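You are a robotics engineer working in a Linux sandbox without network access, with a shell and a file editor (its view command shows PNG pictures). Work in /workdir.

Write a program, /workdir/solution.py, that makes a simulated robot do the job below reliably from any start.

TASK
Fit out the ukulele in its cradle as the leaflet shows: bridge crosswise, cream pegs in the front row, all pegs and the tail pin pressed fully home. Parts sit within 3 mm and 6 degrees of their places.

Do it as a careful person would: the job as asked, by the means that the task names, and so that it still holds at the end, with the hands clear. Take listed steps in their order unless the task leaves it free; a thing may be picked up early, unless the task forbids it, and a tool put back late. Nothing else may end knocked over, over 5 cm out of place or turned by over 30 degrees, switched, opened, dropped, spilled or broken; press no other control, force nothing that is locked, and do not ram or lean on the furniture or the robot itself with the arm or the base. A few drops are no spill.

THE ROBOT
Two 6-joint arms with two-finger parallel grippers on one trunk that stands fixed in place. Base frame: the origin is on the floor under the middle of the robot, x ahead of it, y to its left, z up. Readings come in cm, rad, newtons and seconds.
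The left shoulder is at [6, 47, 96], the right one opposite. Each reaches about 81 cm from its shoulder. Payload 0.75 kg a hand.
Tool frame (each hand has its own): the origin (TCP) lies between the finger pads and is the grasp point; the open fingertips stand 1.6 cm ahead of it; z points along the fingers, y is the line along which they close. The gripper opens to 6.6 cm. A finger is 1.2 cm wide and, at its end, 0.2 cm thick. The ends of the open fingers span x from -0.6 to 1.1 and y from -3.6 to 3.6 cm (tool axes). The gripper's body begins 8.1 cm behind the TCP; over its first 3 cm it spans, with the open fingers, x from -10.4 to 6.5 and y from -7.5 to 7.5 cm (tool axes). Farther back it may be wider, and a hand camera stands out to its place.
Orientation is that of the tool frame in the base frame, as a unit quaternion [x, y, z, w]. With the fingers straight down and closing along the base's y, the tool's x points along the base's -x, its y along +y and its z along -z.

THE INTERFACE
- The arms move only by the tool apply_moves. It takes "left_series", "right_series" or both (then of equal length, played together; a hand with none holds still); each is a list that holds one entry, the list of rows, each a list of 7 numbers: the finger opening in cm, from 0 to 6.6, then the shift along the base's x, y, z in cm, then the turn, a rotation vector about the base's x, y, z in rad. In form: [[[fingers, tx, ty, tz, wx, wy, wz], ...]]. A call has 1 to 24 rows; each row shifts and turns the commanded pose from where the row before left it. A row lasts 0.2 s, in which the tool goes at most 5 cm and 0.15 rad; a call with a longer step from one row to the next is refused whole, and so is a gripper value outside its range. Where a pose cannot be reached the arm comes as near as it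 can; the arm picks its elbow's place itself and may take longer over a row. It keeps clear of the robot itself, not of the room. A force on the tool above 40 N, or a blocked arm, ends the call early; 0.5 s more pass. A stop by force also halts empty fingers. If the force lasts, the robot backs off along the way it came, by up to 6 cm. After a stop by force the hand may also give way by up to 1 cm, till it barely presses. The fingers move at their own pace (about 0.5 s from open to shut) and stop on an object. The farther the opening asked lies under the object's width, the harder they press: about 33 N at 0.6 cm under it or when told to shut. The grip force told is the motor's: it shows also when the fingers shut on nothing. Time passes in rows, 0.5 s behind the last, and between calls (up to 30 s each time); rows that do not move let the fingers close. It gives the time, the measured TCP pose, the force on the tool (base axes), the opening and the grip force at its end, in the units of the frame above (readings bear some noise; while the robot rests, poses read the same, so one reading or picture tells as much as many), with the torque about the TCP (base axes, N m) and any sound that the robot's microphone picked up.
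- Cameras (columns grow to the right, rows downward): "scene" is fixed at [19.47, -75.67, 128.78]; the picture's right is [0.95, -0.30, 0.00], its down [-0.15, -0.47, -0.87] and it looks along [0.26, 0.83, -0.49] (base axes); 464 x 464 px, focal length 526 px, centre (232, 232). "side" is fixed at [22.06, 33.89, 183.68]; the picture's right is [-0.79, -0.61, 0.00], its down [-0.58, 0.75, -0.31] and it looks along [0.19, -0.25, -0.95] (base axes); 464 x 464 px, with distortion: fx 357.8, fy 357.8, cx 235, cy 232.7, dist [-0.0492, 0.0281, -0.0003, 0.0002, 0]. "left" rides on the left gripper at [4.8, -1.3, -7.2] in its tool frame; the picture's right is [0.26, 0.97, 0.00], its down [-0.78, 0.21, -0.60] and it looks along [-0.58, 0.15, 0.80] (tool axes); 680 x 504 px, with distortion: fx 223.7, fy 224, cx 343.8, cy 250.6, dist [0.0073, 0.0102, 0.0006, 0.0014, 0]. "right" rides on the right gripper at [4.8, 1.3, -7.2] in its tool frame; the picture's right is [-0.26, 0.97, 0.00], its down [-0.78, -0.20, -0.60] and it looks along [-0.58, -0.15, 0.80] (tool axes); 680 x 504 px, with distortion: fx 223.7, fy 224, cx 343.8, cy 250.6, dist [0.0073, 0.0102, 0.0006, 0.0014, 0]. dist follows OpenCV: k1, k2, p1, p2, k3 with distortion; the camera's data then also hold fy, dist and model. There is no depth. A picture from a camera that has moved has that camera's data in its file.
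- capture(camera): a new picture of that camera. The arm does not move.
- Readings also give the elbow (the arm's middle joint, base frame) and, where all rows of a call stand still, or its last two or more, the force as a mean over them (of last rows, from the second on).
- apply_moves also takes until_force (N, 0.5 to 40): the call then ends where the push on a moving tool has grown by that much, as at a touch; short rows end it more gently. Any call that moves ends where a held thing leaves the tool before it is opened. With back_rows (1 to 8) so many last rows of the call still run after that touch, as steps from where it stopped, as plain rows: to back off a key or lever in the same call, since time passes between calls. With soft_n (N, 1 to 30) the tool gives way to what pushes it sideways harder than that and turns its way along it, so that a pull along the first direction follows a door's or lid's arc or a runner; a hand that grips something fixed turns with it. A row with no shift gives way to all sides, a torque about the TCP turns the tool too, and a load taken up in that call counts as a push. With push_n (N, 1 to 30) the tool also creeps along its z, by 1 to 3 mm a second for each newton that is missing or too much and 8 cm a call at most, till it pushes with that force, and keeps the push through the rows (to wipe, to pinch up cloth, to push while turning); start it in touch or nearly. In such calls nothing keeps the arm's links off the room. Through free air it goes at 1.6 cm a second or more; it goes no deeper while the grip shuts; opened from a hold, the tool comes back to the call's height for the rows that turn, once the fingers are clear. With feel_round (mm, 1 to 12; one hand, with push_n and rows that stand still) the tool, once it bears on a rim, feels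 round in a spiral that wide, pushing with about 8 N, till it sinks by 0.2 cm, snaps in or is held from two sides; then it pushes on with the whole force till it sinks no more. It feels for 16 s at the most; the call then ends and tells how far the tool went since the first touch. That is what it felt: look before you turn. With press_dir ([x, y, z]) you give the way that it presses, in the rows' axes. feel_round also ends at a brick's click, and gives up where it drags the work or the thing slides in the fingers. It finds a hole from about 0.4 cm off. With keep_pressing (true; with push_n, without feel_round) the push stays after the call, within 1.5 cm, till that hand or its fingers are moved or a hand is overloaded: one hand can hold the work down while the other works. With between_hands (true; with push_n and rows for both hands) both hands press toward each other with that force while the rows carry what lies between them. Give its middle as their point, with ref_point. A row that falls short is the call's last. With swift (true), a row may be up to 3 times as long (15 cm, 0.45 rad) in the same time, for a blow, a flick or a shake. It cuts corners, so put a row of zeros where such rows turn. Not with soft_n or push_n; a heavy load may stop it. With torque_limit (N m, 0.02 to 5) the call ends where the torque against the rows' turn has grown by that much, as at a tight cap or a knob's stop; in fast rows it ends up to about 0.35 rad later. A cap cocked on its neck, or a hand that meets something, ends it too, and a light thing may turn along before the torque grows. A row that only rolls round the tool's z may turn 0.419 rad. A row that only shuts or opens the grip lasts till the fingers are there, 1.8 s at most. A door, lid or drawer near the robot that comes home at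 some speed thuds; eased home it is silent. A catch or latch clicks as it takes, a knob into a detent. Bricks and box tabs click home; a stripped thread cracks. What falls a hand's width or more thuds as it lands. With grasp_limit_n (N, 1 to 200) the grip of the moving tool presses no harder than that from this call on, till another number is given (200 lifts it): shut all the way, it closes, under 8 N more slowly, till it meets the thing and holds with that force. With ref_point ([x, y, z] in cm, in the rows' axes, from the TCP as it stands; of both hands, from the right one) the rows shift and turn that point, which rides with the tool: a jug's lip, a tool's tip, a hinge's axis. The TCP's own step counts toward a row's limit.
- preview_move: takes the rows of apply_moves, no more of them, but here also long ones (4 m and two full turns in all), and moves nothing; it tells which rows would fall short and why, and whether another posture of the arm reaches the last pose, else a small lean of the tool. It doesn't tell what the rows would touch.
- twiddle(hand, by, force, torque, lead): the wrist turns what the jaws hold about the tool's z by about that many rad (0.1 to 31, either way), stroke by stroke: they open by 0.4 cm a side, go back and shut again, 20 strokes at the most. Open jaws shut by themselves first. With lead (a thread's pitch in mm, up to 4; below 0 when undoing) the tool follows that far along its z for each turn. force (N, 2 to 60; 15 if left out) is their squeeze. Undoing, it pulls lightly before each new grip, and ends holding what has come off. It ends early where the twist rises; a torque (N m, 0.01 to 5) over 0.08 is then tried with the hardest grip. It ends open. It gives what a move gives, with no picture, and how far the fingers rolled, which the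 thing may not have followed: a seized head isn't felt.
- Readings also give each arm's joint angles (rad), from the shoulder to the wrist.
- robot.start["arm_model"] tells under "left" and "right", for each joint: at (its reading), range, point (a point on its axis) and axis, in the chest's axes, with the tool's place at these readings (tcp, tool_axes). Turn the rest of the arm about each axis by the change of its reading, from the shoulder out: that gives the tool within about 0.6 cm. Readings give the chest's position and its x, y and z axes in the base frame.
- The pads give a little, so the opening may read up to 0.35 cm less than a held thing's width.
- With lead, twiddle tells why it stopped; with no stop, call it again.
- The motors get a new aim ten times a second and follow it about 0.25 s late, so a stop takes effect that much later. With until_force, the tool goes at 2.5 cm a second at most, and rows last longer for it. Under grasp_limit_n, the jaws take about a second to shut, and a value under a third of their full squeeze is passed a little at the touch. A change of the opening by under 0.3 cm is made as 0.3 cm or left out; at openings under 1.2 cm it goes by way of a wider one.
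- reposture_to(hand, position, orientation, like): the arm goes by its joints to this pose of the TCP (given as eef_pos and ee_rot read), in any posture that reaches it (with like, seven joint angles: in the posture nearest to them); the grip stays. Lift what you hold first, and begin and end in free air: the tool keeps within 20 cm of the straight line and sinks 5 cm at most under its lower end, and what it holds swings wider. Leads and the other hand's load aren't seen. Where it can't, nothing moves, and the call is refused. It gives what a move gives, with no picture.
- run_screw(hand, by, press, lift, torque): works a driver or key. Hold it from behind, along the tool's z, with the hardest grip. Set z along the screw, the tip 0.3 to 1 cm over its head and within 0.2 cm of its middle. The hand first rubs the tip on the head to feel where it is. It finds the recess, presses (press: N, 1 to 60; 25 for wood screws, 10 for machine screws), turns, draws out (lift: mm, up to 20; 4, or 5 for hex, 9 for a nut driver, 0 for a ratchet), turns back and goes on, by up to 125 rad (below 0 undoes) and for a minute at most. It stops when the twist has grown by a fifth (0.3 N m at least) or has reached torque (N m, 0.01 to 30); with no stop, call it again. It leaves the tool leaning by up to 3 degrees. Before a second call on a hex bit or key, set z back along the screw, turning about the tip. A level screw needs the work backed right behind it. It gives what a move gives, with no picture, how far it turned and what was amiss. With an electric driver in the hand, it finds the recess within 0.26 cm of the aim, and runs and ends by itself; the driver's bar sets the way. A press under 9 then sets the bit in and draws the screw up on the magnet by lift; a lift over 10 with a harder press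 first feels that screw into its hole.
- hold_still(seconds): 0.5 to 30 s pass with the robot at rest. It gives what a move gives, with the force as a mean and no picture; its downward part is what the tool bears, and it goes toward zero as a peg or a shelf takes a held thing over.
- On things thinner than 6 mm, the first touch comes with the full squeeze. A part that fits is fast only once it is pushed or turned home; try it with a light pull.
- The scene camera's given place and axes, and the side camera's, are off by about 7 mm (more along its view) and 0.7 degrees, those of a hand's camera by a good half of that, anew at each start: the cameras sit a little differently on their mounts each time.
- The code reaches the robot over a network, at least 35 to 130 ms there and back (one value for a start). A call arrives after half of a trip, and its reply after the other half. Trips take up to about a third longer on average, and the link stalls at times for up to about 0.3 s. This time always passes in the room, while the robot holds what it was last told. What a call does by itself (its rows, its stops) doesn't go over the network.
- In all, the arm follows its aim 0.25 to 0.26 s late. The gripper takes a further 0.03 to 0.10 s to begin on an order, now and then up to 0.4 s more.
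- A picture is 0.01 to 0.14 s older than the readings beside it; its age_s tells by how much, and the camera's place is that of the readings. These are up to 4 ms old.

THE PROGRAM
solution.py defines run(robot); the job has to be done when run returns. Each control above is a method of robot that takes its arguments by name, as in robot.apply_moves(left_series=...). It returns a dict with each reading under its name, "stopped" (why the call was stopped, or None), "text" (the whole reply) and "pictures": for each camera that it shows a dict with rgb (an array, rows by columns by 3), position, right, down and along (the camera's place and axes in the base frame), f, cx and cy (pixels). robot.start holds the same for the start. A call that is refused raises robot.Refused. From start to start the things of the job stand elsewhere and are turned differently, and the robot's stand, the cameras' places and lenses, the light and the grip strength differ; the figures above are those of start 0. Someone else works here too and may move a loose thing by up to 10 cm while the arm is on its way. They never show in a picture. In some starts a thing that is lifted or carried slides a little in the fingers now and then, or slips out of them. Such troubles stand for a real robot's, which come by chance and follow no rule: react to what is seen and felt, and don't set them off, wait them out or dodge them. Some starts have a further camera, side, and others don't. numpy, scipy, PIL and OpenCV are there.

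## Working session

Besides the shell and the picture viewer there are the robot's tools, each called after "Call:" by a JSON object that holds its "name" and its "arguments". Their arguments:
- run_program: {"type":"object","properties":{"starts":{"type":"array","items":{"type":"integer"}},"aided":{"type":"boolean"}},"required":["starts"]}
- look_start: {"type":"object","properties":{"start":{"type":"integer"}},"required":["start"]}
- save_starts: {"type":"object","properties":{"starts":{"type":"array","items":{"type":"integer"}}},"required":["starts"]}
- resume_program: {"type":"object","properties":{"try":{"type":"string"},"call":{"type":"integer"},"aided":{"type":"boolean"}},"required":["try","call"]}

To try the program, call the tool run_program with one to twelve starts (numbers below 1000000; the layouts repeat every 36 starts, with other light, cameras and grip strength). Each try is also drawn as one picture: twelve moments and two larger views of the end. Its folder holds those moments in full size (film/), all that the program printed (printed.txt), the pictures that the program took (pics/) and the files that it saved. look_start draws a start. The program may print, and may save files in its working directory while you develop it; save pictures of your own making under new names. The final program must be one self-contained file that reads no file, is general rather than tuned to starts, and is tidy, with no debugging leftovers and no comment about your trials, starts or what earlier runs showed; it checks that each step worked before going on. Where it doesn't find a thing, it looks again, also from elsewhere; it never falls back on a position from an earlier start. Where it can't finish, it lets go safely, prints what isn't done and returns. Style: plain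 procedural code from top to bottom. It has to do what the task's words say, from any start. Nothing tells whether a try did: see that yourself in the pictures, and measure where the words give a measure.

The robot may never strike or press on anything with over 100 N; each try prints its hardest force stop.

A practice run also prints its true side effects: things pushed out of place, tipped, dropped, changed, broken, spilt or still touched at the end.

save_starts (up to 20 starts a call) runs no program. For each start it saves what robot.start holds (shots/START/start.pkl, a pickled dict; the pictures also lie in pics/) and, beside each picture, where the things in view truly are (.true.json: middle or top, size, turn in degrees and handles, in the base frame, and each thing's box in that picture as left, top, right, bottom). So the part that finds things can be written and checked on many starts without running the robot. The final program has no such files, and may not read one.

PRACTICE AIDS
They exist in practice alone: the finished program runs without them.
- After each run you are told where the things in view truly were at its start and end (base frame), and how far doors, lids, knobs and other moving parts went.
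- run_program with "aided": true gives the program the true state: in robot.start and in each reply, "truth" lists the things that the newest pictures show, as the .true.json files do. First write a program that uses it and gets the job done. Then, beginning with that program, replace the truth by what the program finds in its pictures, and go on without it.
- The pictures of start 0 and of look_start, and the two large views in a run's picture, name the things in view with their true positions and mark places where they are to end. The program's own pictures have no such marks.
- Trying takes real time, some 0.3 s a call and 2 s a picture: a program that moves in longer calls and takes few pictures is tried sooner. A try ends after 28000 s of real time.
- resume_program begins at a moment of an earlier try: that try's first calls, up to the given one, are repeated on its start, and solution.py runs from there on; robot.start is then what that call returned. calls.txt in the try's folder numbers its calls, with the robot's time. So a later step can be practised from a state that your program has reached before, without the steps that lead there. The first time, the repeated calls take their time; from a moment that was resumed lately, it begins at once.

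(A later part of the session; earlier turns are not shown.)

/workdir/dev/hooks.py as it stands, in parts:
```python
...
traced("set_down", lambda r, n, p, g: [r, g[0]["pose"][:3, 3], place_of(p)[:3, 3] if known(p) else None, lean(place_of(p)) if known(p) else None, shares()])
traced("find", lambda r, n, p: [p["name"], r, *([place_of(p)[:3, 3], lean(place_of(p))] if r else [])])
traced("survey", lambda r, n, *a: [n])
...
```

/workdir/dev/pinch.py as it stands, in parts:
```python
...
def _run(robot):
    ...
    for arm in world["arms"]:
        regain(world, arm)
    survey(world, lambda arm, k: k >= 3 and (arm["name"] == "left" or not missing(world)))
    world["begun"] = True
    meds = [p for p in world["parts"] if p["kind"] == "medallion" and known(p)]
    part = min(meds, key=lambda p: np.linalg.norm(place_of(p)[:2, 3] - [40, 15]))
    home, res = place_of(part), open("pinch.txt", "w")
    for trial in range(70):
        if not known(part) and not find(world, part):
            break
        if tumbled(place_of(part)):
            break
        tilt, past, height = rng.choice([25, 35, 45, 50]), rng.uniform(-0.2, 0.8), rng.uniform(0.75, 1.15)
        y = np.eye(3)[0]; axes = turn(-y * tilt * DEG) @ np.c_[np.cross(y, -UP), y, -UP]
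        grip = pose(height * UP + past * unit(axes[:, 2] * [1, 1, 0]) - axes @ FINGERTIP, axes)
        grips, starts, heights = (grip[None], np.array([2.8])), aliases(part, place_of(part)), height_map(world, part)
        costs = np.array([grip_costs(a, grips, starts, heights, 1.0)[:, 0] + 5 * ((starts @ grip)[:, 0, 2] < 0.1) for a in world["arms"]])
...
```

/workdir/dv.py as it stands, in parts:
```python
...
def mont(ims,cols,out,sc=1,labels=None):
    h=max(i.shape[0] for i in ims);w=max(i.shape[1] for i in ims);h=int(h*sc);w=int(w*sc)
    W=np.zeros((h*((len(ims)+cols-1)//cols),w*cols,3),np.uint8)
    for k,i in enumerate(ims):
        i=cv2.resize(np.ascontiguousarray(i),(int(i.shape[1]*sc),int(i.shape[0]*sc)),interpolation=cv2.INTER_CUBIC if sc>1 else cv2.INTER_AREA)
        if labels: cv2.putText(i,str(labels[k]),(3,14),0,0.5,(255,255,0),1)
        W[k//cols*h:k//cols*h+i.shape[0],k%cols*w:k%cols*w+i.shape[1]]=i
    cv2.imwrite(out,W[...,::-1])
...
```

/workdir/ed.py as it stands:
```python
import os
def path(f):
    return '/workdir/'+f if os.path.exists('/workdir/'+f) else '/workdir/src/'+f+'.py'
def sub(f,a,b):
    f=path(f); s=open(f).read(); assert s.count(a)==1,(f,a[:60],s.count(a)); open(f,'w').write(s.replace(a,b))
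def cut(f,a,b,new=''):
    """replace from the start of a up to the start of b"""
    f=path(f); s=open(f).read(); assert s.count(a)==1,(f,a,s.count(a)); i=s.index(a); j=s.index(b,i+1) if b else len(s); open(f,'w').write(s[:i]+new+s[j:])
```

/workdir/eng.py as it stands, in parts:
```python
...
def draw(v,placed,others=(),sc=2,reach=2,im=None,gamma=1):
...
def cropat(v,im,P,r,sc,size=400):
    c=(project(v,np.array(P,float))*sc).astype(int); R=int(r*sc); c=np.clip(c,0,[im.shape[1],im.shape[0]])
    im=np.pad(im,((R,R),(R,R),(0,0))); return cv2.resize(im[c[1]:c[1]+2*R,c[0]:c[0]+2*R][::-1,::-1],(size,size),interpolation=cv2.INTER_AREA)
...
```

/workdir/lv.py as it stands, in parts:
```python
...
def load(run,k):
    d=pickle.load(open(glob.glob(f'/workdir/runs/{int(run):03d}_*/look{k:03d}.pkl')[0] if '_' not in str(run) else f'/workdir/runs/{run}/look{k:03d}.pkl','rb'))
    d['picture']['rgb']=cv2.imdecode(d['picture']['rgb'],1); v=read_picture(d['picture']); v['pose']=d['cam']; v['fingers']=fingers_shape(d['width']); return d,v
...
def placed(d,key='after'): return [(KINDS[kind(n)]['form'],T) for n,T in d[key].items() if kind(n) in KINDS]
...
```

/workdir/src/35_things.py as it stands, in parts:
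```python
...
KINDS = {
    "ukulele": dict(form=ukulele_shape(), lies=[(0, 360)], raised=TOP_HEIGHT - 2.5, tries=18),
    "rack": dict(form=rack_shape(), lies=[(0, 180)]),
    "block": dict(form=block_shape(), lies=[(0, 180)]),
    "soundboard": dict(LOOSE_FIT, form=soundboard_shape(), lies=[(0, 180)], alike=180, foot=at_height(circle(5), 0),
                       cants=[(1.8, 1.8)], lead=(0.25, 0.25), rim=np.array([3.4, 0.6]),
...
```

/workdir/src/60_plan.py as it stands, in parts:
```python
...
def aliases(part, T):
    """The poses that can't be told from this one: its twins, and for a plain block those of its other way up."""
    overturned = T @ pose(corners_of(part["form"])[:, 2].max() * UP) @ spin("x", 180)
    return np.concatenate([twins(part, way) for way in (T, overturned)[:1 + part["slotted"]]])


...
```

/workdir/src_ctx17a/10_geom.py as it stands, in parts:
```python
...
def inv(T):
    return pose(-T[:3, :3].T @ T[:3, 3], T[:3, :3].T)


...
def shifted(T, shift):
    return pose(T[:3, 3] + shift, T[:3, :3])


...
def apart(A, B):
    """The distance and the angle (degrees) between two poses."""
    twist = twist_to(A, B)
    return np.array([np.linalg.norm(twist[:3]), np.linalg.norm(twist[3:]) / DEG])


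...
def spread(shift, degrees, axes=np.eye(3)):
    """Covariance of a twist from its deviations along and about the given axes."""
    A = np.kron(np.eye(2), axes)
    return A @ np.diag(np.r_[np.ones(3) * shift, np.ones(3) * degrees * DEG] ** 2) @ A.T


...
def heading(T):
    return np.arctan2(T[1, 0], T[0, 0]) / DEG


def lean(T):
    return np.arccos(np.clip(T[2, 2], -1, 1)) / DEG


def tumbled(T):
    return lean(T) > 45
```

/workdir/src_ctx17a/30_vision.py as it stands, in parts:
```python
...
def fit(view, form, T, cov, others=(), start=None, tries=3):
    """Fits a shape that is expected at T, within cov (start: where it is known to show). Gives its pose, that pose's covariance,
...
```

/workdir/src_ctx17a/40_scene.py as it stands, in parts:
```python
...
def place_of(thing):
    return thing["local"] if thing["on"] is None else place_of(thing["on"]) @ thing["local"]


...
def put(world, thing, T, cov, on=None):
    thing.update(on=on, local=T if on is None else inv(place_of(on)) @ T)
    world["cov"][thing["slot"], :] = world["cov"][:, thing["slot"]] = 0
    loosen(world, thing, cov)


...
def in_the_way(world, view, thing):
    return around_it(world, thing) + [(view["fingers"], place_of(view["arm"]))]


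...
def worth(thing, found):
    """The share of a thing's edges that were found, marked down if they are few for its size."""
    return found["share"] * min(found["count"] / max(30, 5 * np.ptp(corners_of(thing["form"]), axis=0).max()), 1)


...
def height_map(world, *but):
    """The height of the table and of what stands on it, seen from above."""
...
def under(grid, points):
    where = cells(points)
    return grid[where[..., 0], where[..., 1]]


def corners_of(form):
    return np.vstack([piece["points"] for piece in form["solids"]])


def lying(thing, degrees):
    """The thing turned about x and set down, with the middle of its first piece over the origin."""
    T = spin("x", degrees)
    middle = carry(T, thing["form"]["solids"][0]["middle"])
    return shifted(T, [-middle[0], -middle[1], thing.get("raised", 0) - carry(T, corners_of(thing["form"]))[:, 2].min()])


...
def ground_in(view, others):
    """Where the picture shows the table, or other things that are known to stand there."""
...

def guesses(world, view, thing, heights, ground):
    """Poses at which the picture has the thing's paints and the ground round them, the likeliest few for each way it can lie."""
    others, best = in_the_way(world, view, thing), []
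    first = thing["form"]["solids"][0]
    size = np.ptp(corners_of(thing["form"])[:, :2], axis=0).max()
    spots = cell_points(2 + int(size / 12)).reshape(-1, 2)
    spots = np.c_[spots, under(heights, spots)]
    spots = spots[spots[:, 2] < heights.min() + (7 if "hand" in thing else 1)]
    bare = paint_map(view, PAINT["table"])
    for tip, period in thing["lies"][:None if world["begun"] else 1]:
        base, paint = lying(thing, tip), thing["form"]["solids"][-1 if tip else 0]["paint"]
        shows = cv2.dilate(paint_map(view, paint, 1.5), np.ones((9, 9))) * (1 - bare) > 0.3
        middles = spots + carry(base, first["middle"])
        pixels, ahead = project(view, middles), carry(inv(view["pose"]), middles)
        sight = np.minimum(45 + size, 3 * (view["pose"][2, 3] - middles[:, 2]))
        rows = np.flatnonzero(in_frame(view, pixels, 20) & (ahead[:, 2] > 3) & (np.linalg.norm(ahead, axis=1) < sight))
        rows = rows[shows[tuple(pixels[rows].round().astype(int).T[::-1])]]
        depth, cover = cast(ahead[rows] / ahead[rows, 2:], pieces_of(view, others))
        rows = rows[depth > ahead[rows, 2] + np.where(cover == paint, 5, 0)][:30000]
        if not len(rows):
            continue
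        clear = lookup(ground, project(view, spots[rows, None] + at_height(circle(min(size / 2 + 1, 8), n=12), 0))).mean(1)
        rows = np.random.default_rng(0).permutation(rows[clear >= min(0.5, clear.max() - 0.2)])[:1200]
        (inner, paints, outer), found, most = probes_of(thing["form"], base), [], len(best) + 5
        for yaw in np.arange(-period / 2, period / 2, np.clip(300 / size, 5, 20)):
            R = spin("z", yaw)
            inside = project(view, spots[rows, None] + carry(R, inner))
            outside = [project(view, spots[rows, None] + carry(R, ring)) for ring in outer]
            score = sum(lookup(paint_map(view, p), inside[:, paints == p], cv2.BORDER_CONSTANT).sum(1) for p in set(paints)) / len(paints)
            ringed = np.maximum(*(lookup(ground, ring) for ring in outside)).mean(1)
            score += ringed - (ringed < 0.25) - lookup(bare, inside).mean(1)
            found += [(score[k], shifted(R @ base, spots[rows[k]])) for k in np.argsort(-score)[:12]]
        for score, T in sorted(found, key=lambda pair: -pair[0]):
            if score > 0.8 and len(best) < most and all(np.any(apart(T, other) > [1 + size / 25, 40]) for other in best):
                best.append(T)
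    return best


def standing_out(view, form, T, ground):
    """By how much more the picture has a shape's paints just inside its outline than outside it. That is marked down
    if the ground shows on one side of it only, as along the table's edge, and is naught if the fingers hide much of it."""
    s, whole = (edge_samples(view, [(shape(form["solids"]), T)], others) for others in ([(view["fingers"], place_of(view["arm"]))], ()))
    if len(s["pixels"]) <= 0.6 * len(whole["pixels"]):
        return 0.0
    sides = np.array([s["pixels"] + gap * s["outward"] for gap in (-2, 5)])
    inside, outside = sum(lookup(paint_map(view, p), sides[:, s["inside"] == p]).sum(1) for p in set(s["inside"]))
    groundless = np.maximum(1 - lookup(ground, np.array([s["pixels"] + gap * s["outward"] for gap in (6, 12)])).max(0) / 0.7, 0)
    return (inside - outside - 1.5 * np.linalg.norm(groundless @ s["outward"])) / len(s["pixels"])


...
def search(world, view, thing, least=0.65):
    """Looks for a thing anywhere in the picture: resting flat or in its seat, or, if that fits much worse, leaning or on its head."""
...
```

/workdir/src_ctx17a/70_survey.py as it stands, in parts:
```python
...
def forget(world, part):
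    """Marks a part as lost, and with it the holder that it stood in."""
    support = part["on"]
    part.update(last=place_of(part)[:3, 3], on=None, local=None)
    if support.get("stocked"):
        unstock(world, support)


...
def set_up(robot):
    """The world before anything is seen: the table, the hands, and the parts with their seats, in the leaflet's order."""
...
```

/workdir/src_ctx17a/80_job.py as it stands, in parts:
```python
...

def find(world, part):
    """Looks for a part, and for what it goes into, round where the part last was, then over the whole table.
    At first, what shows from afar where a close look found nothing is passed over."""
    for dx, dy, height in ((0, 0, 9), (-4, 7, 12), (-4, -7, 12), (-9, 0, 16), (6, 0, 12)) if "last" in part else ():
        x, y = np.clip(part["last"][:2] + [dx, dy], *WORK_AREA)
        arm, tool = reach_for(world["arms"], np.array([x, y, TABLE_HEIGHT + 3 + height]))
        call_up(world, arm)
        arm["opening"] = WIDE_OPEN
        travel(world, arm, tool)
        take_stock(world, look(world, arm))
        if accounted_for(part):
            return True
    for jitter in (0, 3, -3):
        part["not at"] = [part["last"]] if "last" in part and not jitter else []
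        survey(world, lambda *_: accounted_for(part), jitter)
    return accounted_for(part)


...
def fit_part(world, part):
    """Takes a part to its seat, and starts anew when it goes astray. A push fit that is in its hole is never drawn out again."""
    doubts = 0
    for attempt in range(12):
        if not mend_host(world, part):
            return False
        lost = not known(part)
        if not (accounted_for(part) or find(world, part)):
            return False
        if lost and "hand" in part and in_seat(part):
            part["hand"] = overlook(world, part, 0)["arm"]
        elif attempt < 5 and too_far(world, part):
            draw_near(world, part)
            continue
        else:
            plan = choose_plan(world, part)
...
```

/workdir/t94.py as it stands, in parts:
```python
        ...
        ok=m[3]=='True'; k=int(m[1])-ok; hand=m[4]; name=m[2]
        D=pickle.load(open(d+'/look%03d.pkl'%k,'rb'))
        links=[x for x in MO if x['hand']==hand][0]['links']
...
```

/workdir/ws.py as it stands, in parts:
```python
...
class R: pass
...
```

```bash
cd /workdir && cat t60.py | head -30; python3 - <<'E'
from lv import *
ims=[]
for k in (122,123,125,126):
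    d,v=load('051_start279',k)
    print(k,d['hand'],[(n,round(f['share'],2),f['count'],round(lean(f['pose'])),round(lean(T))) for n,T,c,f in d['fits'] if n=='saddle'][:14])
    im=draw(v,placed(d),sc=4,gamma=0.8); ims.append(cropat(v,im,[45.7,16.2,75],60,4,380))
mont(ims,4,'/workdir/v/a.png',1,(122,123,125,126))
E
grep -n "^LEVEL\|^TUMBLED\|LEANING" src/*.py | head -3; sed -n '/^def worth/,/^def /p' src/40_scene.py; sed -n '/^def take_stock/,/^def /p' src/70_survey.py
```

```text
from lv import *
ims=[]; L=[a.split('/') for a in sys.argv[1:]]
for run,k in L:
    d,v=load(run,int(k)); ims.append(draw(v,placed(d)+[(v['fingers'],d['after'][d['hand']])],sc=1,gamma=0.8)[::-1,::-1])
mont(ims,3,'/workdir/v/a.png',0.85,[r[9:]+'/'+k for r,k in L])
122 left [('saddle', np.float64(0.21), 7, 0, 0), ('saddle', np.float64(0.33), 11, 0, 0), ('saddle', np.float64(0.33), 11, 0, 0), ('saddle', np.float64(0.35), 11, 0, 0), ('saddle', np.float64(0.35), 11, 0, 0), ('saddle', np.float64(0.35), 11, 0, 0), ('saddle', np.float64(0.35), 11, 0, 0), ('saddle', np.float64(0.85), 17, 90, 90), ('saddle', np.float64(0.43), 13, 90, 90), ('saddle', np.float64(0.43), 13, 90, 90), ('saddle', np.float64(0.43), 12, 90, 90), ('saddle', np.float64(0.43), 12, 90, 90), ('saddle', np.float64(0.85), 17, 90, 90), ('saddle', np.float64(0.9), 18, 90, 90)]
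123 left [('saddle', np.float64(0.36), 10, 0, 0), ('saddle', np.float64(0.36), 10, 0, 0), ('saddle', np.float64(0.08), 2, 0, 0), ('saddle', np.float64(0.18), 5, 0, 0), ('saddle', np.float64(0.18), 5, 0, 0), ('saddle', np.float64(0.39), 11, 0, 0), ('saddle', np.float64(0.39), 11, 0, 0), ('saddle', np.float64(0.88), 14, 90, 90), ('saddle', np.float64(0.31), 14, 90, 90), ('saddle', np.float64(0.94), 15, 90, 90), ('saddle', np.float64(0.82), 14, 90, 90), ('saddle', np.float64(0.39), 11, 90, 90), ('saddle', np.float64(0.39), 11, 90, 90), ('saddle', np.float64(0.1), 3, 0, 0)]
125 left [('saddle', np.float64(0.36), 12, 0, 0), ('saddle', np.float64(0.36), 12, 0, 0), ('saddle', np.float64(0.32), 10, 0, 0), ('saddle', np.float64(0.36), 12, 0, 0), ('saddle', np.float64(0.36), 12, 0, 0), ('saddle', np.float64(0.35), 11, 0, 0), ('saddle', np.float64(0.35), 11, 0, 0), ('saddle', np.float64(0.26), 8, 0, 0), ('saddle', np.float64(0.9), 18, 90, 90), ('saddle', np.float64(0.85), 17, 90, 90), ('saddle', np.float64(0.43), 12, 90, 90), ('saddle', np.float64(0.43), 12, 90, 90), ('saddle', np.float64(0.45), 13, 90, 90), ('saddle', np.float64(0.48), 14, 90, 90)]
126 left [('saddle', np.float64(0.31), 10, 0, 0), ('saddle', np.float64(0.24), 7, 0, 0), ('saddle', np.float64(0.28), 9, 0, 0), ('saddle', np.float64(0.21), 6, 0, 0), ('saddle', np.float64(0.26), 7, 0, 0), ('saddle', np.float64(0.69), 11, 90, 90), ('saddle', np.float64(0.81), 13, 90, 90), ('saddle', np.float64(0.34), 15, 90, 90), ('saddle', np.float64(0.82), 14, 90, 90), ('saddle', np.float64(0.71), 12, 90, 90), ('saddle', np.float64(0.71), 12, 90, 90), ('saddle', np.float64(0.41), 12, 90, 90), ('saddle', np.float64(0.41), 12, 90, 90), ('saddle', np.float64(0.0), 0, 0, 0)]
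src/40_scene.py:6:LEVEL, TUMBLED, LEANING = (0.02, 0.2, 0.2), (0.15, 5, 20), (0.5, 16, 16)
src/40_scene.py:230:            slant = LEANING if leaning else slant_of(thing, T)
def worth(thing, found):
    """The share of a thing's edges that were found, marked down if they are few for its size."""
    return found["share"] * min(found["count"] / max(30, 5 * np.ptp(corners_of(thing["form"]), axis=0).max()), 1)


def locate(world, view, thing, least=0.5, slack=None, start=None, loose=None):
def take_stock(world, view):
    """Checks or finds all that stands free on the table."""
    for thing in world["things"].values():
        if "form" not in thing or "done" in thing or thing.get("stocked") or thing["name"] == "ukulele" and view["arm"]["placed"]:
            continue
        if thing["name"] in ("rack", "block"):
            if search(world, view, thing):
                stock(world, view, thing)
        elif "kept" not in thing or "hand" in thing and thing["on"] is not thing["kept"][0]:
            review(world, view, thing)


def survey(world, enough, jitter=0.0):
```

View /workdir/v/a.png

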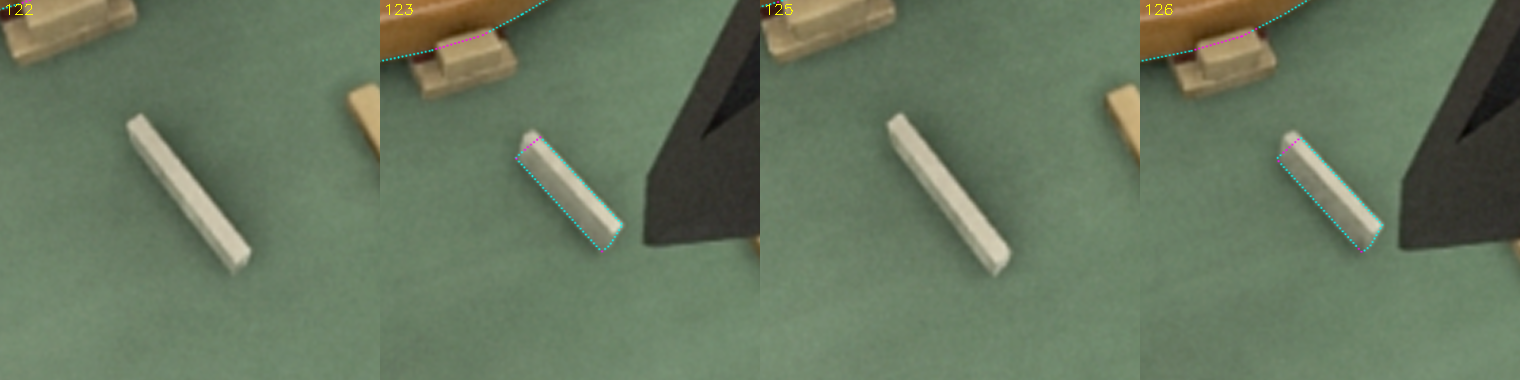

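```bash
cd /workdir && sed -n '/^def fit(/,$p' src/30_vision.py | head -60; python3 - <<'E'
from lv import *
d0,_=load('051_start279',112); Tt=d0['after']['saddle']; F=KINDS['saddle']['form']
print('true-ish',Tt[:3,3],heading(Tt))
for k in (122,123):
    d,v=load('051_start279',k)
    for n,T,c,f in d['fits']:
        if n=='saddle' and lean(T)<5: print(k,T[:3,3],round(heading(T)),'->',f['pose'][:3,3],round(heading(f['pose'])),round(lean(f['pose'])),round(f['share'],2),np.sqrt(np.diag(c))[:3]); C=c
    f=fit(v,F,Tt,spread([.5,.5,.1],[.3,.3,10])); print('from truth',f['share'],f['count'],f['pose'][:3,3],heading(f['pose']))
E
```

```text
def fit(view, form, T, cov, others=(), start=None, tries=3):
    """Fits a shape that is expected at T, within cov (start: where it is known to show). Gives its pose, that pose's covariance,
    the share of its visible edges that were found, their number, and by how many deviations the pose is off T.
    Tries after the third begin at random poses, since a pattern may fit half well a step aside."""
    best = snap(view, form, T, cov, others, T if start is None else start)
    s = edge_samples(view, [(form, T)], others, step=6)
    if start is not None or len(s["pixels"]) < 4:
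        return best
    rates = np.einsum("ni,nij->nj", s["outward"], pixel_rates(view, s["points"], T[:3, 3]))
    doubt = np.sqrt(np.einsum("ni,ij,nj", rates, cov, rates) / len(rates))
    blurs = [blur for blur in (16, 10, 6, 3, 1.5) if blur <= max(1.5, min(doubt, 0.3 * np.ptp(s["pixels"], axis=0).max()))]
    dice, rough = np.random.default_rng(0), T
    for attempt in range(tries):
        if attempt < 3:
            rough = sift(view, form, rough, cov, others, blurs, dice)
        else:
            rough = sift(view, form, twisted(T, dice.multivariate_normal(np.zeros(6), cov / 2)), cov / 4, others, blurs[-4:], dice)
        found = snap(view, form, T, cov, others, rough)
        if merit(found) > 1.05 * merit(best):
            best = found
        if best["share"] > 0.75 or attempt > 1 and (best["share"] > 0.62 or len(s["pixels"]) < 120):
            break
    return best


true-ish [45.629 16.268 74.079] 16.855179970432573
122 [71.8    8.2   75.619] 70 -> [71.895  8.256 75.62 ] 74 0 0.21 [0.536 0.546 0.078]
122 [71.8    7.    75.626] 70 -> [73.735  6.488 75.689] 77 0 0.33 [0.536 0.546 0.078]
122 [71.8    7.    75.626] -90 -> [73.71   6.529 75.688] -98 0 0.33 [0.536 0.546 0.078]
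122 [71.4   -1.8   74.915] 70 -> [73.358 -2.143 75.   ] 76 0 0.35 [0.538 0.545 0.086]
122 [71.4   -1.8   74.915] 70 -> [73.358 -2.143 75.   ] 76 0 0.35 [0.538 0.545 0.086]
122 [71.4   -2.6   74.921] -90 -> [73.284 -2.814 75.001] -99 0 0.35 [0.539 0.545 0.087]
122 [71.4   -2.6   74.921] -90 -> [73.284 -2.814 75.001] -99 0 0.35 [0.539 0.545 0.087]
122 [61.037 17.602 78.53 ] -1 -> [61.037 17.597 78.53 ] -1 0 0.0 [0.537 0.536 0.071]
122 [61.037 17.602 78.53 ] 179 -> [61.037 17.597 78.53 ] 179 0 0.0 [0.537 0.536 0.071]
122 [71.8    8.2   75.619] 70 -> [72.44   8.128 76.629] 71 6 0.34 [0.536 0.546 0.506]
122 [71.8    7.    75.626] 70 -> [72.359  6.851 76.544] 71 6 0.34 [0.536 0.546 0.506]
122 [71.8    7.    75.626] -90 -> [72.365  6.903 76.552] -92 6 0.32 [0.536 0.546 0.506]
122 [71.4   -1.8   74.915] 70 -> [71.995 -1.872 75.851] 71 6 0.33 [0.538 0.545 0.507]
122 [71.4   -2.6   74.921] -90 -> [71.892 -2.51  75.427] -90 26 0.41 [0.539 0.545 0.507]
122 [71.4   -2.6   74.921] -90 -> [71.865 -2.958 75.888] -91 46 0.57 [0.539 0.545 0.507]
122 [61.037 17.602 78.53 ] -1 -> [61.037 17.599 78.53 ] -1 0 0.0 [0.537 0.536 0.505]
122 [61.037 17.602 78.53 ] 179 -> [61.037 17.599 78.53 ] 179 0 0.0 [0.537 0.536 0.505]
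from truth 0.9803921568627451 50 [45.6   16.287 74.07 ] 16.686573765817364
123 [71.8    7.8   75.621] 70 -> [73.827  7.326 75.704] 75 0 0.36 [0.54  0.547 0.099]
123 [71.8    7.8   75.621] 70 -> [73.827  7.326 75.704] 75 0 0.36 [0.54  0.547 0.099]
123 [71.4   -1.    74.913] -90 -> [71.565 -0.933 74.917] -90 0 0.08 [0.544 0.546 0.115]
123 [71.4   -2.2   74.921] 70 -> [71.509 -2.022 74.916] 73 0 0.18 [0.545 0.546 0.118]
123 [71.4   -1.    74.913] 70 -> [71.697 -0.697 74.91 ] 72 0 0.18 [0.544 0.546 0.115]
123 [71.8    5.8   75.635] 70 -> [73.473  5.4   75.71 ] 74 0 0.39 [0.541 0.547 0.102]
123 [71.8    5.8   75.635] 70 -> [73.473  5.4   75.71 ] 74 0 0.39 [0.541 0.547 0.102]
123 [61.038 17.6   78.53 ] -1 -> [61.268 18.639 78.53 ] -12 0 0.1 [0.541 0.537 0.082]
123 [61.038 17.6   78.53 ] 179 -> [61.268 18.639 78.53 ] 168 0 0.1 [0.541 0.537 0.082]
123 [71.8    7.8   75.621] 70 -> [72.434  7.737 76.619] 71 6 0.33 [0.54  0.547 0.509]
123 [71.4   -1.    74.913] -90 -> [71.753 -1.585 76.072] -93 10 0.38 [0.544 0.546 0.513]
123 [71.4   -1.    74.913] -90 -> [71.753 -1.585 76.072] -93 10 0.38 [0.544 0.546 0.513]
123 [71.4   -2.2   74.921] 70 -> [71.824 -2.567 75.939] 73 2 0.4 [0.545 0.546 0.513]
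123 [71.4   -2.2   74.921] 70 -> [71.824 -2.567 75.939] 73 2 0.4 [0.545 0.546 0.513]
123 [71.4   -1.    74.913] 70 -> [71.993 -1.156 75.94 ] 71 6 0.34 [0.544 0.546 0.513]
123 [71.8    5.8   75.635] 70 -> [72.343  5.783 76.463] 71 5 0.41 [0.541 0.547 0.51 ]
123 [71.8    5.8   75.635] 70 -> [72.343  5.783 76.463] 71 5 0.41 [0.541 0.547 0.51 ]
123 [61.038 17.6   78.53 ] -1 -> [61.035 17.755 78.475] 0 5 0.06 [0.541 0.537 0.506]
123 [61.038 17.6   78.53 ] 179 -> [61.035 17.755 78.475] -180 5 0.06 [0.541 0.537 0.506]
from truth 0.975609756097561 40 [45.629 16.288 74.077] 16.80490091035707
```

```bash
cd /workdir && python3 - <<'E'
from ed import *
sub('40_scene','''the likeliest few for each way it can lie."""
    others, best = in_the_way(world, view, thing), []''','''the likeliest few for each way it can lie.
    Where it may lie tumbled, it may as well stand upright."""
    others, best, upright = in_the_way(world, view, thing), [], []''')
sub('40_scene','''            found += [(score[k], shifted(R @ base, spots[rows[k]])) for k in np.argsort(-score)[:12]]
        for score, T in sorted(found, key=lambda pair: -pair[0]):
            if score > 0.8 and len(best) < most and all(np.any(apart(T, other) > [1 + size / 25, 40]) for other in best):
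                best.append(T)
    return best''','''            found += [(score[k], shifted(R, spots[rows[k]])) for k in np.argsort(-score)[:12]]
        for score, T in sorted(found, key=lambda pair: -pair[0]):
            if score > 0.8 and len(best) < most and all(np.any(apart(T @ base, other) > [1 + size / 25, 40]) for other in best):
                best.append(T @ base)
                upright += [T @ lying(thing, 0)] * (tip == 90)
    return best + upright''')
sub('80_job','''def find(world, part):
    """Looks for a part, and for what it goes into, round where the part last was, then over the whole table.
    At first, what shows from afar where a close look found nothing is passed over."""
    for dx, dy, height in ((0, 0, 9), (-4, 7, 12), (-4, -7, 12), (-9, 0, 16), (6, 0, 12)) if "last" in part else ():''','''def find(world, part, first):
    """Looks for a part, and for what it goes into, round where the part last was (from that viewpoint on), then over the whole table.
    At first, what shows from afar where a close look found nothing is passed over."""
    for dx, dy, height in np.roll([(0, 0, 9), (-4, 7, 12), (-4, -7, 12), (-9, 0, 16), (6, 0, 12)], -first, 0) if "last" in part else ():''')
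sub('80_job','find(world, part)):','find(world, part, 2 * doubts)):')
E
sed -i 's/traced("find", lambda r, n, p:/traced("find", lambda r, n, p, *a:/' dev/hooks.py; sed -i 's/find(world, part):/find(world, part, 0):/' dev/pinch.py
for s in 290 283; do echo == $s; grep -v sink runs/051_start$s/log.txt | grep -A400 "===== nut" | grep -v "see_held\|line_up\|see_standing\|TEST\|push_in" | cut -c1-115 | head -40; done; ls t*.py | tr '\n' ' ' | tail -c 200; head -c 900 t81.py
```

```text
== 290
88 fit_part ===== nut True 424 calls; now 515 t 675.6 cpu 56.93 wall 893.77
91 pick saddle True left cost 1.67 w 4.4 tilt 23.88 False
109 set_down True [44.0, -8.0, 74.06] [49.78, 14.33, 74.05] 0.07 uku 0.74/293 sad 0.81/80 sad 0.81/80
110 pick saddle False left cost 0.08 w 0.4 tilt 16.32 False
113 pick saddle True left cost 8.49 w 4.4 tilt 58.65 False
142 enter ----- saddle False 113
145 set_down True [51.54, 14.91, 74.26] [51.39, 14.94, 74.26] 90.01 uku 0.87/297 sad 0.99/90 sad 0.99/90
146 find soundboard True [60.46, 22.16, 77.27] 0.12
148 inspect soundboard True proud 0.0 -0.00 +0.00 h -0.65 -0.60 r -0.3 -0.1 -2.0 uku 0.88/698 sou 0.81/197
148 fit_part ===== soundboard True 6 calls; now 882 t 1155.9 cpu 116.16 wall 1473.93
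149 find saddle True [51.36, 14.9, 74.26] 90.0
152 pick saddle True left cost 10.48 w 4.4 tilt 54.16 False
156 enter ----- saddle False 20
159 set_down True [51.36, 14.92, 74.27] [51.27, 14.99, 74.27] 89.99 uku 0.90/443 sad 1.00/88 sad 1.00/88
160 find soundboard True [60.57, 22.1, 77.27] 0.11
162 inspect soundboard True proud 0.05 +0.01 -0.01 h -0.62 -0.55 r -0.3 -0.3 -2.5 uku 0.89/697 sou 0.79/186 sou 0.8
162 fit_part ===== soundboard True 6 calls; now 941 t 1250.5 cpu 126.6 wall 1571.07
163 find saddle True [51.28, 14.99, 74.27] 90.0
166 pick saddle True left cost 11.71 w 4.4 tilt 54.17 False
170 enter ----- saddle False 27
173 set_down True [51.28, 15.0, 74.27] [50.96, 15.15, 74.27] 89.99 uku 0.89/405 sad 1.00/88 sad 1.00/88
174 find soundboard True [60.61, 22.06, 77.27] 0.07
177 pick soundboard True left cost 0.01 w 1.8 tilt 13.16 False
181 enter ----- soundboard True 13
182 inspect soundboard True proud 0.1 +0.04 -0.00 h -0.57 -0.50 r +0.2 -0.4 -0.4 uku 0.96/976 sou 0.85/281
182 fit_part ===== soundboard True 32 calls; now 1033 t 1387.1 cpu 140.72 wall 1713.72
183 find saddle True [50.95, 15.14, 74.27] 90.0
186 pick saddle True left cost 11.69 w 4.4 tilt 58.75 False
190 enter ----- saddle True 19
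191 inspect saddle True proud -0.05 +0.01 +0.01 h -0.74 -0.65 r -1.0 +1.1 +0.1 sou 0.78/161 sou 0.75/159 sad 0.92/6
192 inspect saddle True proud 0.06 -0.06 +0.01 h -0.84 -0.54 r -1.2 +3.8 +0.1 uku 0.87/627 sou 0.97/98 sad 0.84/32
192 fit_part ===== saddle True 560 calls; now 1075 t 1455.5 cpu 149.87 wall 1788.12
== 283
111 fit_part ===== nut True 597 calls; now 692 t 932.6 cpu 78.26 wall 1156.09
114 pick saddle True left cost 1.97 w 0.4 tilt 30.93 False
129 set_down True [40.0, -4.0, 73.99] [39.99, -4.02, 73.99] 0.01 uku 0.64/284 sad 0.98/84 sad 0.98/84
130 find soundboard True [51.49, 2.61, 77.19] 0.23
133 pick soundboard True left cost 0.5 w 1.8 tilt 28.07 False
137 enter ----- soundboard True 13
138 inspect soundboard True proud 0.04 +0.06 -0.06 h -0.61 -0.56 r +0.3 -0.1 -0.6 uku 0.97/956 sou 0.82/269
138 fit_part ===== soundboard True 31 calls; now 823 t 1119.0 cpu 93.96 wall 1362.13
141 find saddle True [40.38, -3.13, 74.17] 30.05
142 pick saddle False left cost 1.08 w 4.4 tilt 38.72 False
145 pick saddle True left cost 0.73 w 0.4 tilt 31.39 False
148 call 877 apply_moves {'stopped': 'stopped in row 2 (left hand): the force on the tool passed its limit at 40 N 
162 set_down True [40.02, -3.98, 73.98] [40.09, -4.22, 73.98] 0.09 uku 0.61/302 sad 0.97/84 sad 0.97/84
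163 find soundboard True [51.46, 2.59, 77.2] 0.24
166 pick soundboard True left cost 1.46 w 1.8 tilt 32.99 False
174 enter ----- soundboard True 79
175 inspect soundboard True proud 0.04 +0.04 -0.07 h -0.62 -0.56 r +0.3 -0.0 -1.0 uku 0.97/833 sou 0.83/280
175 fit_part ===== soundboard True 99 calls; now 1053 t 1448.7 cpu 125.3 wall 1713.66
176 find saddle True [40.12, -4.24, 73.98] 0.02
179 pick saddle True left cost 1.88 w 0.4 tilt 36.28 False
183 enter ----- saddle True 11
184 inspect saddle True proud 0.08 -0.14 -0.00 h -0.62 -0.52 r -0.4 +1.3 -0.4 sou 0.77/225 sou 0.88/244 sad 0.94/45
185 inspect saddle True proud -0.04 +0.06 +0.01 h -0.69 -0.64 r -0.8 -0.5 -0.0 uku 0.90/668 sou 0.84/95 sad 0.97/39
185 fit_part ===== saddle True 403 calls; now 1095 t 1532.1 cpu 133.76 wall 1789.93
71.py t72.py t73.py t74.py t75.py t76.py t77.py t78.py t79.py t8.py t80.py t81.py t82.py t83.py t84.py t85.py t86.py t87.py t88.py t89.py t9.py t90.py t91.py t92.py t93.py t94.py t95.py t96.py t97.py from lv import *
M=pickle.load(open('runs/%s/moves.pkl'%sys.argv[1],'rb'))
np.set_printoptions(precision=2,suppress=True,linewidth=200)
for m in M:
    if int(sys.argv[2])<=m['look']<=int(sys.argv[3]):
        L=m['links']; f=lambda q:tool_at(L,q)[:3,3]
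        print(m['look'],m['hand'],'n',len(m['path']),'from',f(m['q0']),'to',f(m['path'][-1]),'got',f(m['q']),'q',m['q'],'goal q',m['path'][-1],m['ran'],m['astray'],'top %.1f'%max(f(q)[2] for q in m['path']))
print({k:v for k,v in L.items()})
```

```bash
cd /workdir && grep -l "search(" t*.py | tr '\n' ' '; cat t88.py | head -24 | cut -c1-220; sed -n '/^def set_up/,$p' src/70_survey.py | head -30; sed -n '/^def forget/,/^def /p' src/*.py | head -20
```

```text
t2.py t3.py t35.py t40.py t42.py t43.py t46.py t47.py t49.py t71.py t72.py t73.py t92.py """t88.py RUN LOOK NAME : replays the choice of plan, with spots from that look"""
from lv import *
import ws,eng
G=eng.__dict__
exec(compile(open('/workdir/src/80_job.py').read(),'80','exec'),G); globals().update({k:v for k,v in G.items() if k[0]!='_'})
def world_of(run,k):
    D,v=load(run,k); r=ws.R(); r.start=pickle.load(open('/workdir/shots/0/start.pkl','rb')); w=set_up(r); A={**D['before'],**D['after']}
    table=w['things']['table']; table['local']=A['table']
    for n,T in A.items():
        t=w['things'][n]
        if 'form' in t: put(w,t,T,spread(0.05,0.3),table)
    G.update(call_up=lambda *a:0,travel=lambda *a:0,look=lambda *a:v)
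    return w
def tell(plan):
    if 'arm' not in plan: return 'none'
    a,b=plan['start']@plan['grip'],plan['goal']@plan['grip']
    tl=lambda T:np.arcsin(-T[2,0])/DEG
    return '%s cost %.1f w %.1f tilt %.0f -> %.0f goal %s lean %.0f yaw %.0f q %s %s'%(plan['arm']['name'],plan['cost'],plan['width'],tl(a),tl(b),plan['goal'][:3,3].round(0),lean(plan['goal']),heading(plan['goal']),joint
def chain(w,p,say=True):
    steps=[]
    for _ in range(5):
        t=time.time(); plan=choose_plan(w,p); steps.append(round(plan['cost'],1))
        if say: print('   ','relay' in plan,tell(plan),'%.0fs'%(time.time()-t))
        if plan['cost']>HOPELESS: return False,steps
def set_up(robot):
    """The world before anything is seen: the table, the hands, and the parts with their seats, in the leaflet's order."""
    world = dict(robot=robot, things={}, cov=np.zeros((0, 0)), parts=[], heard="", begun=False)
    put(world, add_thing(world, "table"), pose([50, 0, TABLE_HEIGHT]), spread([0, 0, 0.5], 0))
    world["arms"] = [add_arm(world, hand) for hand in ("left", "right")]
    ukulele, rack, block = (add_thing(world, name, **KINDS[name]) for name in ("ukulele", "rack", "block"))

    def add_part(name, kind, host, place, kept=None):
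        part = add_thing(world, name, kind=kind, host=host, seat=pose(place), tried=[], **KINDS[kind])
        if kept:
            part["kept"] = kept[0], pose(kept[1])
        world["parts"].append(part)
        return part

    soundboard = add_part("soundboard", "soundboard", ukulele, (0, 0, -0.6))
    add_part("fretboard", "fretboard", ukulele, (0, FRETBOARD_MIDDLE, 0))
    add_part("nut", "nut", ukulele, (0, NUT_SLOT, -0.6))
    add_part("saddle", "saddle", soundboard, (0, 0, 1.2), (block, (0, 3, 0.5)))
    add_part("tail pin", "tail pin", ukulele, (0, TAIL_HOLE, -1.35), (rack, (0, -10, 0.4)))
    for k, (x, y) in enumerate(MEDALLION_PITS):
        add_part(f"medallion {k + 1}", "medallion", ukulele, (x, y, -0.6))
    for colour, x in PEG_ROWS.items():
        for k, y in enumerate(PEG_COLUMNS):
            add_part(f"{colour} peg {k + 1}", f"{colour} peg", ukulele, (x, y, -1.35), (rack, (2.75 * np.sign(x), 10 - 5 * k, 0.4)))
    return world


def forget(world, part):
    """Marks a part as lost, and with it the holder that it stood in."""
    support = part["on"]
    part.update(last=place_of(part)[:3, 3], on=None, local=None)
    if support.get("stocked"):
        unstock(world, support)


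def take_stock(world, view):
```

```bash
cd /workdir && cat > t98.py <<'E'
"""search benchmark on recorded looks: t98.py [srcdir]"""
from lv import *
import ws,eng,os,random
G=eng.__dict__
if len(sys.argv)>1: exec(compile(open('/workdir/%s/40_scene.py'%sys.argv[1]).read(),'40','exec'),G)
globals().update({k:v for k,v in G.items() if k[0]!='_'})
START=pickle.load(open('/workdir/shots/0/start.pkl','rb'))
def world_of(run,k):
    D,v=load(run,k); r=ws.R(); r.start=START; w=set_up(r); A=D['after']; w['begun']=True
    table=w['things']['table']; table['local']=A['table']
    for n,T in A.items():
        t=w['things'][n]
        if 'form' in t: put(w,t,T,spread(0.05,0.3),table)
        if n in('left','right'): put(w,t,T,spread(0.15,0.5))
    arm=w['things'][D['hand']]; arm['mount']=inv(A[D['hand']])@D['cam']; v['arm']=arm
    return w,v,A
if not os.path.exists('t98.pkl'):
    C=[]
    for d in sorted(glob.glob('/workdir/runs/04[456]_*')+glob.glob('/workdir/runs/051_*')):
        for l in open(d+'/log.txt'):
            a=l.split()
            if len(a)>3 and a[1] in('set_down',) and a[2]=='True' or len(a)>3 and a[1]=='find' and 'True' in a:
                k=int(a[0])
                for j in (k,k+1):
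                    try: D=pickle.load(open(d+'/look%03d.pkl'%j,'rb')); E=pickle.load(open(d+'/look%03d.pkl'%(k+2),'rb'))
                    except Exception: continue
                    for n in ('nut','saddle'):
                        if n in D['after'] and n in E['before'] and D['after'][n][2,3]<75 and apart(D['after'][n],E['before'][n])[0]<0.2 and any(f[0]==n and f[3]['share']>0.85 for f in D['fits']) and min(lean(D['after'][n])%90,90-lean(D['after'][n])%90)<3: C.append((os.path.basename(d),j,n))
    random.seed(0); random.shuffle(C); pickle.dump(C[:130],open('t98.pkl','wb'))
res={}; t0=time.time()
for run,k,n in pickle.load(open('t98.pkl','rb'))+[('051_start279',123,'saddle'),('051_start279',122,'saddle')]:
    if (run,k)==('051_start279',122):
        w,v,A=world_of(run,k); A['saddle']=load(run,112)[0]['after']['saddle']; p=w['things'][n]; p.update(on=None,local=None)
    else:
        w,v,A=world_of(run,k); p=w['things'][n]; forget(w,p)
        if (run,k)==('051_start279',123): A['saddle']=load(run,112)[0]['after']['saddle']
    p['hand']=v['arm']
    ok=search(w,v,p); r='miss'
    if ok: r='good' if min(max(apart(T,place_of(p))/np.array([0.5,8])) for T in aliases(p,A[n]))<1 else 'WRONG'
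    res.setdefault((n,'lying' if tumbled(A[n]) else 'up',r),[]).append(run[:3]+run[9:]+'/%d'%k)
for k,v in sorted(res.items()): print(k,len(v),v[:5] if k[2]!='good' else '')
print(time.time()-t0)
E
python3 t98.py src_ctx17a > /tmp/old.txt 2>&1; (python3 t98.py > /tmp/new.txt 2>&1); tail -12 /tmp/old.txt | cut -c1-200; tail -12 /tmp/new.txt | cut -c1-200
```

```text
('nut', 'lying', 'good') 24 
('nut', 'up', 'good') 39 
('nut', 'up', 'miss') 9 ['046304/28', '045281/38', '046298/34', '045279/40', '045283/46']
('saddle', 'lying', 'good') 15 
('saddle', 'up', 'WRONG') 3 ['051298/108', '046303/39', '051279/123']
('saddle', 'up', 'good') 23 
('saddle', 'up', 'miss') 5 ['051309/100', '051298/107', '051309/100', '045288/59', '051279/122']
110.68044877052307
('nut', 'lying', 'good') 24 
('nut', 'up', 'good') 39 
('nut', 'up', 'miss') 9 ['046304/28', '045281/38', '046298/34', '045279/40', '045283/46']
('saddle', 'lying', 'good') 15 
('saddle', 'up', 'WRONG') 2 ['051298/108', '046303/39']
('saddle', 'up', 'good') 24 
('saddle', 'up', 'miss') 5 ['051309/100', '051298/107', '051309/100', '045288/59', '051279/122']
152.96164917945862
```

```bash
cd /workdir && rm -f v/a.png; python3 - <<'E'
from lv import *
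ims=[];L=[('046_start304',28,'nut'),('046_start298',34,'nut'),('045_start281',38,'nut'),('045_start279',40,'nut'),('051_start298',108,'saddle'),('046_start303',39,'saddle'),('051_start309',100,'saddle'),('045_start288',59,'saddle')]
for r,k,n in L:
    d,v=load(r,k); im=draw(v,[(KINDS[n]['form'],d['after'][n])],sc=3,gamma=0.8); ims.append(cropat(v,im,d['after'][n][:3,3]+[0,0,1],90,3,240))
mont(ims,8,'/workdir/v/a.png',1,[k for r,k,n in L])
E
```

```text
(no output)
```

View /workdir/v/a.png

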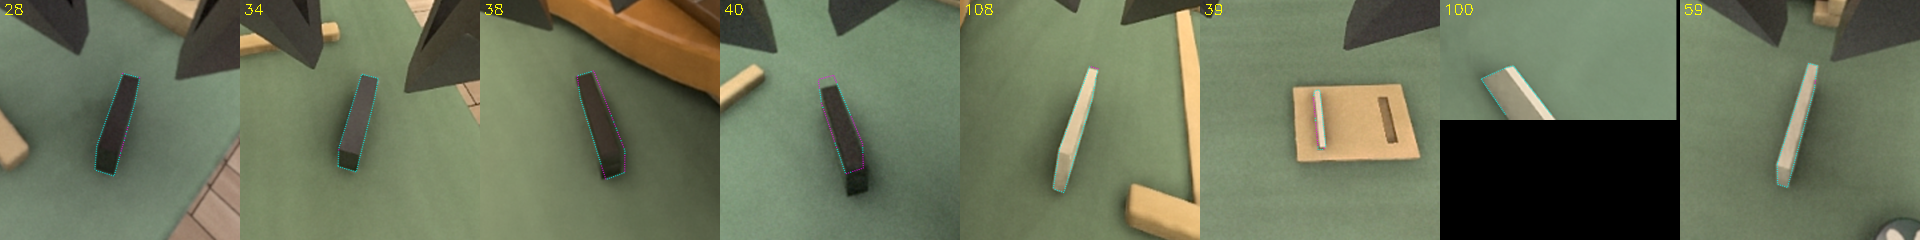

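```bash
cd /workdir && mkdir -p x1 x2 && sed 's|np.clip(300 / size, 5, 20)|10 if thing.get("slotted") else np.clip(300 / size, 5, 20)|' src/40_scene.py > x1/40_scene.py && sed 's|\[:1200\]|[:3000]|' x1/40_scene.py > x2/40_scene.py && (python3 t98.py x1 > /tmp/a.txt 2>&1 &) ; python3 t98.py x2 > /tmp/b.txt 2>&1; sleep 3; cut -c1-200 /tmp/a.txt /tmp/b.txt | grep -v lying
```

```text
('nut', 'up', 'good') 41 
('nut', 'up', 'miss') 7 ['045281/38', '046298/34', '046300/31', '045279/40', '051304/28']
('saddle', 'up', 'WRONG') 2 ['051298/108', '046303/39']
('saddle', 'up', 'good') 23 
('saddle', 'up', 'miss') 6 ['051306/116', '051309/100', '051298/107', '051309/100', '045288/59']
185.2126910686493
('nut', 'up', 'good') 41 
('nut', 'up', 'miss') 7 ['045281/38', '046298/34', '046300/31', '045279/40', '051304/28']
('saddle', 'up', 'WRONG') 2 ['051298/108', '046303/39']
('saddle', 'up', 'good') 23 
('saddle', 'up', 'miss') 6 ['051306/116', '051309/100', '051298/107', '051309/100', '045288/59']
185.90204763412476
```

```bash
cd /workdir && sed -n '1,/^if not os.path.exists/p' t98.py | sed '$d' > t99.py && cat >> t99.py <<'E'
for run,k,n in [('046_start298',34,'nut'),('045_start288',59,'saddle'),('051_start298',108,'saddle'),('051_start304',28,'nut'),('046_start300',31,'nut')]:
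    w,v,A=world_of(run,k); p=w['things'][n]; forget(w,p); p['hand']=v['arm']; Tt=A[n]
    heights=height_map(w,p,*(q for q in w['parts'] if np.ptp(corners_of(q['form']))<6)); others=in_the_way(w,v,p); ground=ground_in(v,others)
    g=guesses(w,v,p,heights,ground)
    near=[(round(np.linalg.norm((T-Tt)[:2,3]),1),round((heading(T)-heading(Tt)+90)%180-90),round(lean(T))) for T in g]
    f=fit(v,p['form'],Tt,spread([.5,.5,.1],[.3,.3,10]),others)
    print(run,k,[tuple(float(x) for x in a) for a in near if a[0]<3],len(g),'| truth: worth %.2f standing %.2f'%(worth(p,f),standing_out(v,p['form'],f['pose'],ground)),'height over spot %.1f'%(v['pose'][2,3]-Tt[2,3]),'dist %.1f'%np.linalg.norm(v['pose'][:3,3]-Tt[:3,3]),'under %.2f'%(under(heights,Tt[:3,3])-Tt[2,3]))
E
python3 t99.py
```

```text
046_start298 34 [] 15 | truth: worth 0.97 standing 0.96 height over spot 13.3 dist 14.9 under -0.00
045_start288 59 [] 15 | truth: worth 0.99 standing 0.99 height over spot 13.3 dist 14.7 under 0.00
051_start298 108 [] 15 | truth: worth 0.96 standing 1.00 height over spot 11.4 dist 14.9 under -0.00
051_start304 28 [] 15 | truth: worth 0.99 standing 0.94 height over spot 12.3 dist 14.2 under 0.00
046_start300 31 [(0.3, 9.0, 0.0)] 15 | truth: worth 0.68 standing 0.81 height over spot 13.4 dist 14.9 under 0.01
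```

```bash
cd /workdir && sed -n '1,/^if not os.path.exists/p' t98.py | sed '$d' > t99.py && cat >> t99.py <<'E'
import inspect,re
src=open('/workdir/src/40_scene.py').read(); src=src[src.index('def guesses'):src.index('def standing_out')]
src=src.replace('        if not len(rows):\n','        tell("masks",tip,spots[rows])\n        if not len(rows):\n').replace('        (inner, paints','        tell("clear",tip,spots[rows])\n        (inner, paints').replace('        for score, T in sorted','        tell2(tip,found)\n        for score, T in sorted')
def tell(s,tip,P):
    if not tip: print('  ',s,len(P),'near',(np.linalg.norm(P[:,:2]-Tt[:2,3],axis=1)<0.6).sum(),end='')
def tell2(tip,found):
    if not tip: print(' best near %.2f'%max([s for s,T in found if np.linalg.norm(T[:2,3]-Tt[:2,3])<0.8]+[0]),'top',[(round(float(s),2),T[:3,3].round().tolist()) for s,T in sorted(found,key=lambda p:-p[0])[:40:10]])
exec(src,globals())
for run,k,n in [('046_start298',34,'nut'),('045_start288',59,'saddle'),('051_start298',108,'saddle'),('051_start304',28,'nut')]:
    w,v,A=world_of(run,k); p=w['things'][n]; forget(w,p); p['hand']=v['arm']; Tt=A[n]; print(run,k,Tt[:3,3])
    heights=height_map(w,p,*(q for q in w['parts'] if np.ptp(corners_of(q['form']))<6)); others=in_the_way(w,v,p); ground=ground_in(v,others)
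    g=guesses(w,v,p,heights,ground)
E
python3 t99.py
```

```text
046_start298 34 [35.887  6.178 74.   ]
   masks 565 near 6   clear 104 near 6 best near 1.68 top [(1.97, [47.0, -7.0, 74.0]), (1.92, [47.0, -8.0, 74.0]), (1.91, [49.0, -9.0, 74.0]), (1.89, [49.0, -8.0, 74.0])]
045_start288 59 [44.921 24.446 73.98 ]
   masks 259 near 6   clear 259 near 6 best near 1.82 top [(1.94, [59.0, 50.0, 74.0]), (1.92, [59.0, 51.0, 74.0]), (1.88, [59.0, 51.0, 74.0]), (1.84, [59.0, 51.0, 74.0])]
051_start298 108 [43.829 -1.878 73.994]
   masks 1003 near 5   clear 318 near 5 best near 0.00 top [(2.0, [31.0, -12.0, 74.0]), (2.0, [31.0, -15.0, 74.0]), (1.93, [31.0, -15.0, 74.0]), (1.83, [31.0, -12.0, 74.0])]
051_start304 28 [39.928 -5.773 73.962]
   masks 474 near 6   clear 286 near 6 best near 0.00 top [(1.89, [51.0, -18.0, 74.0]), (1.78, [51.0, -23.0, 74.0]), (1.7, [48.0, -23.0, 76.0]), (1.63, [59.0, -2.0, 77.0])]
```

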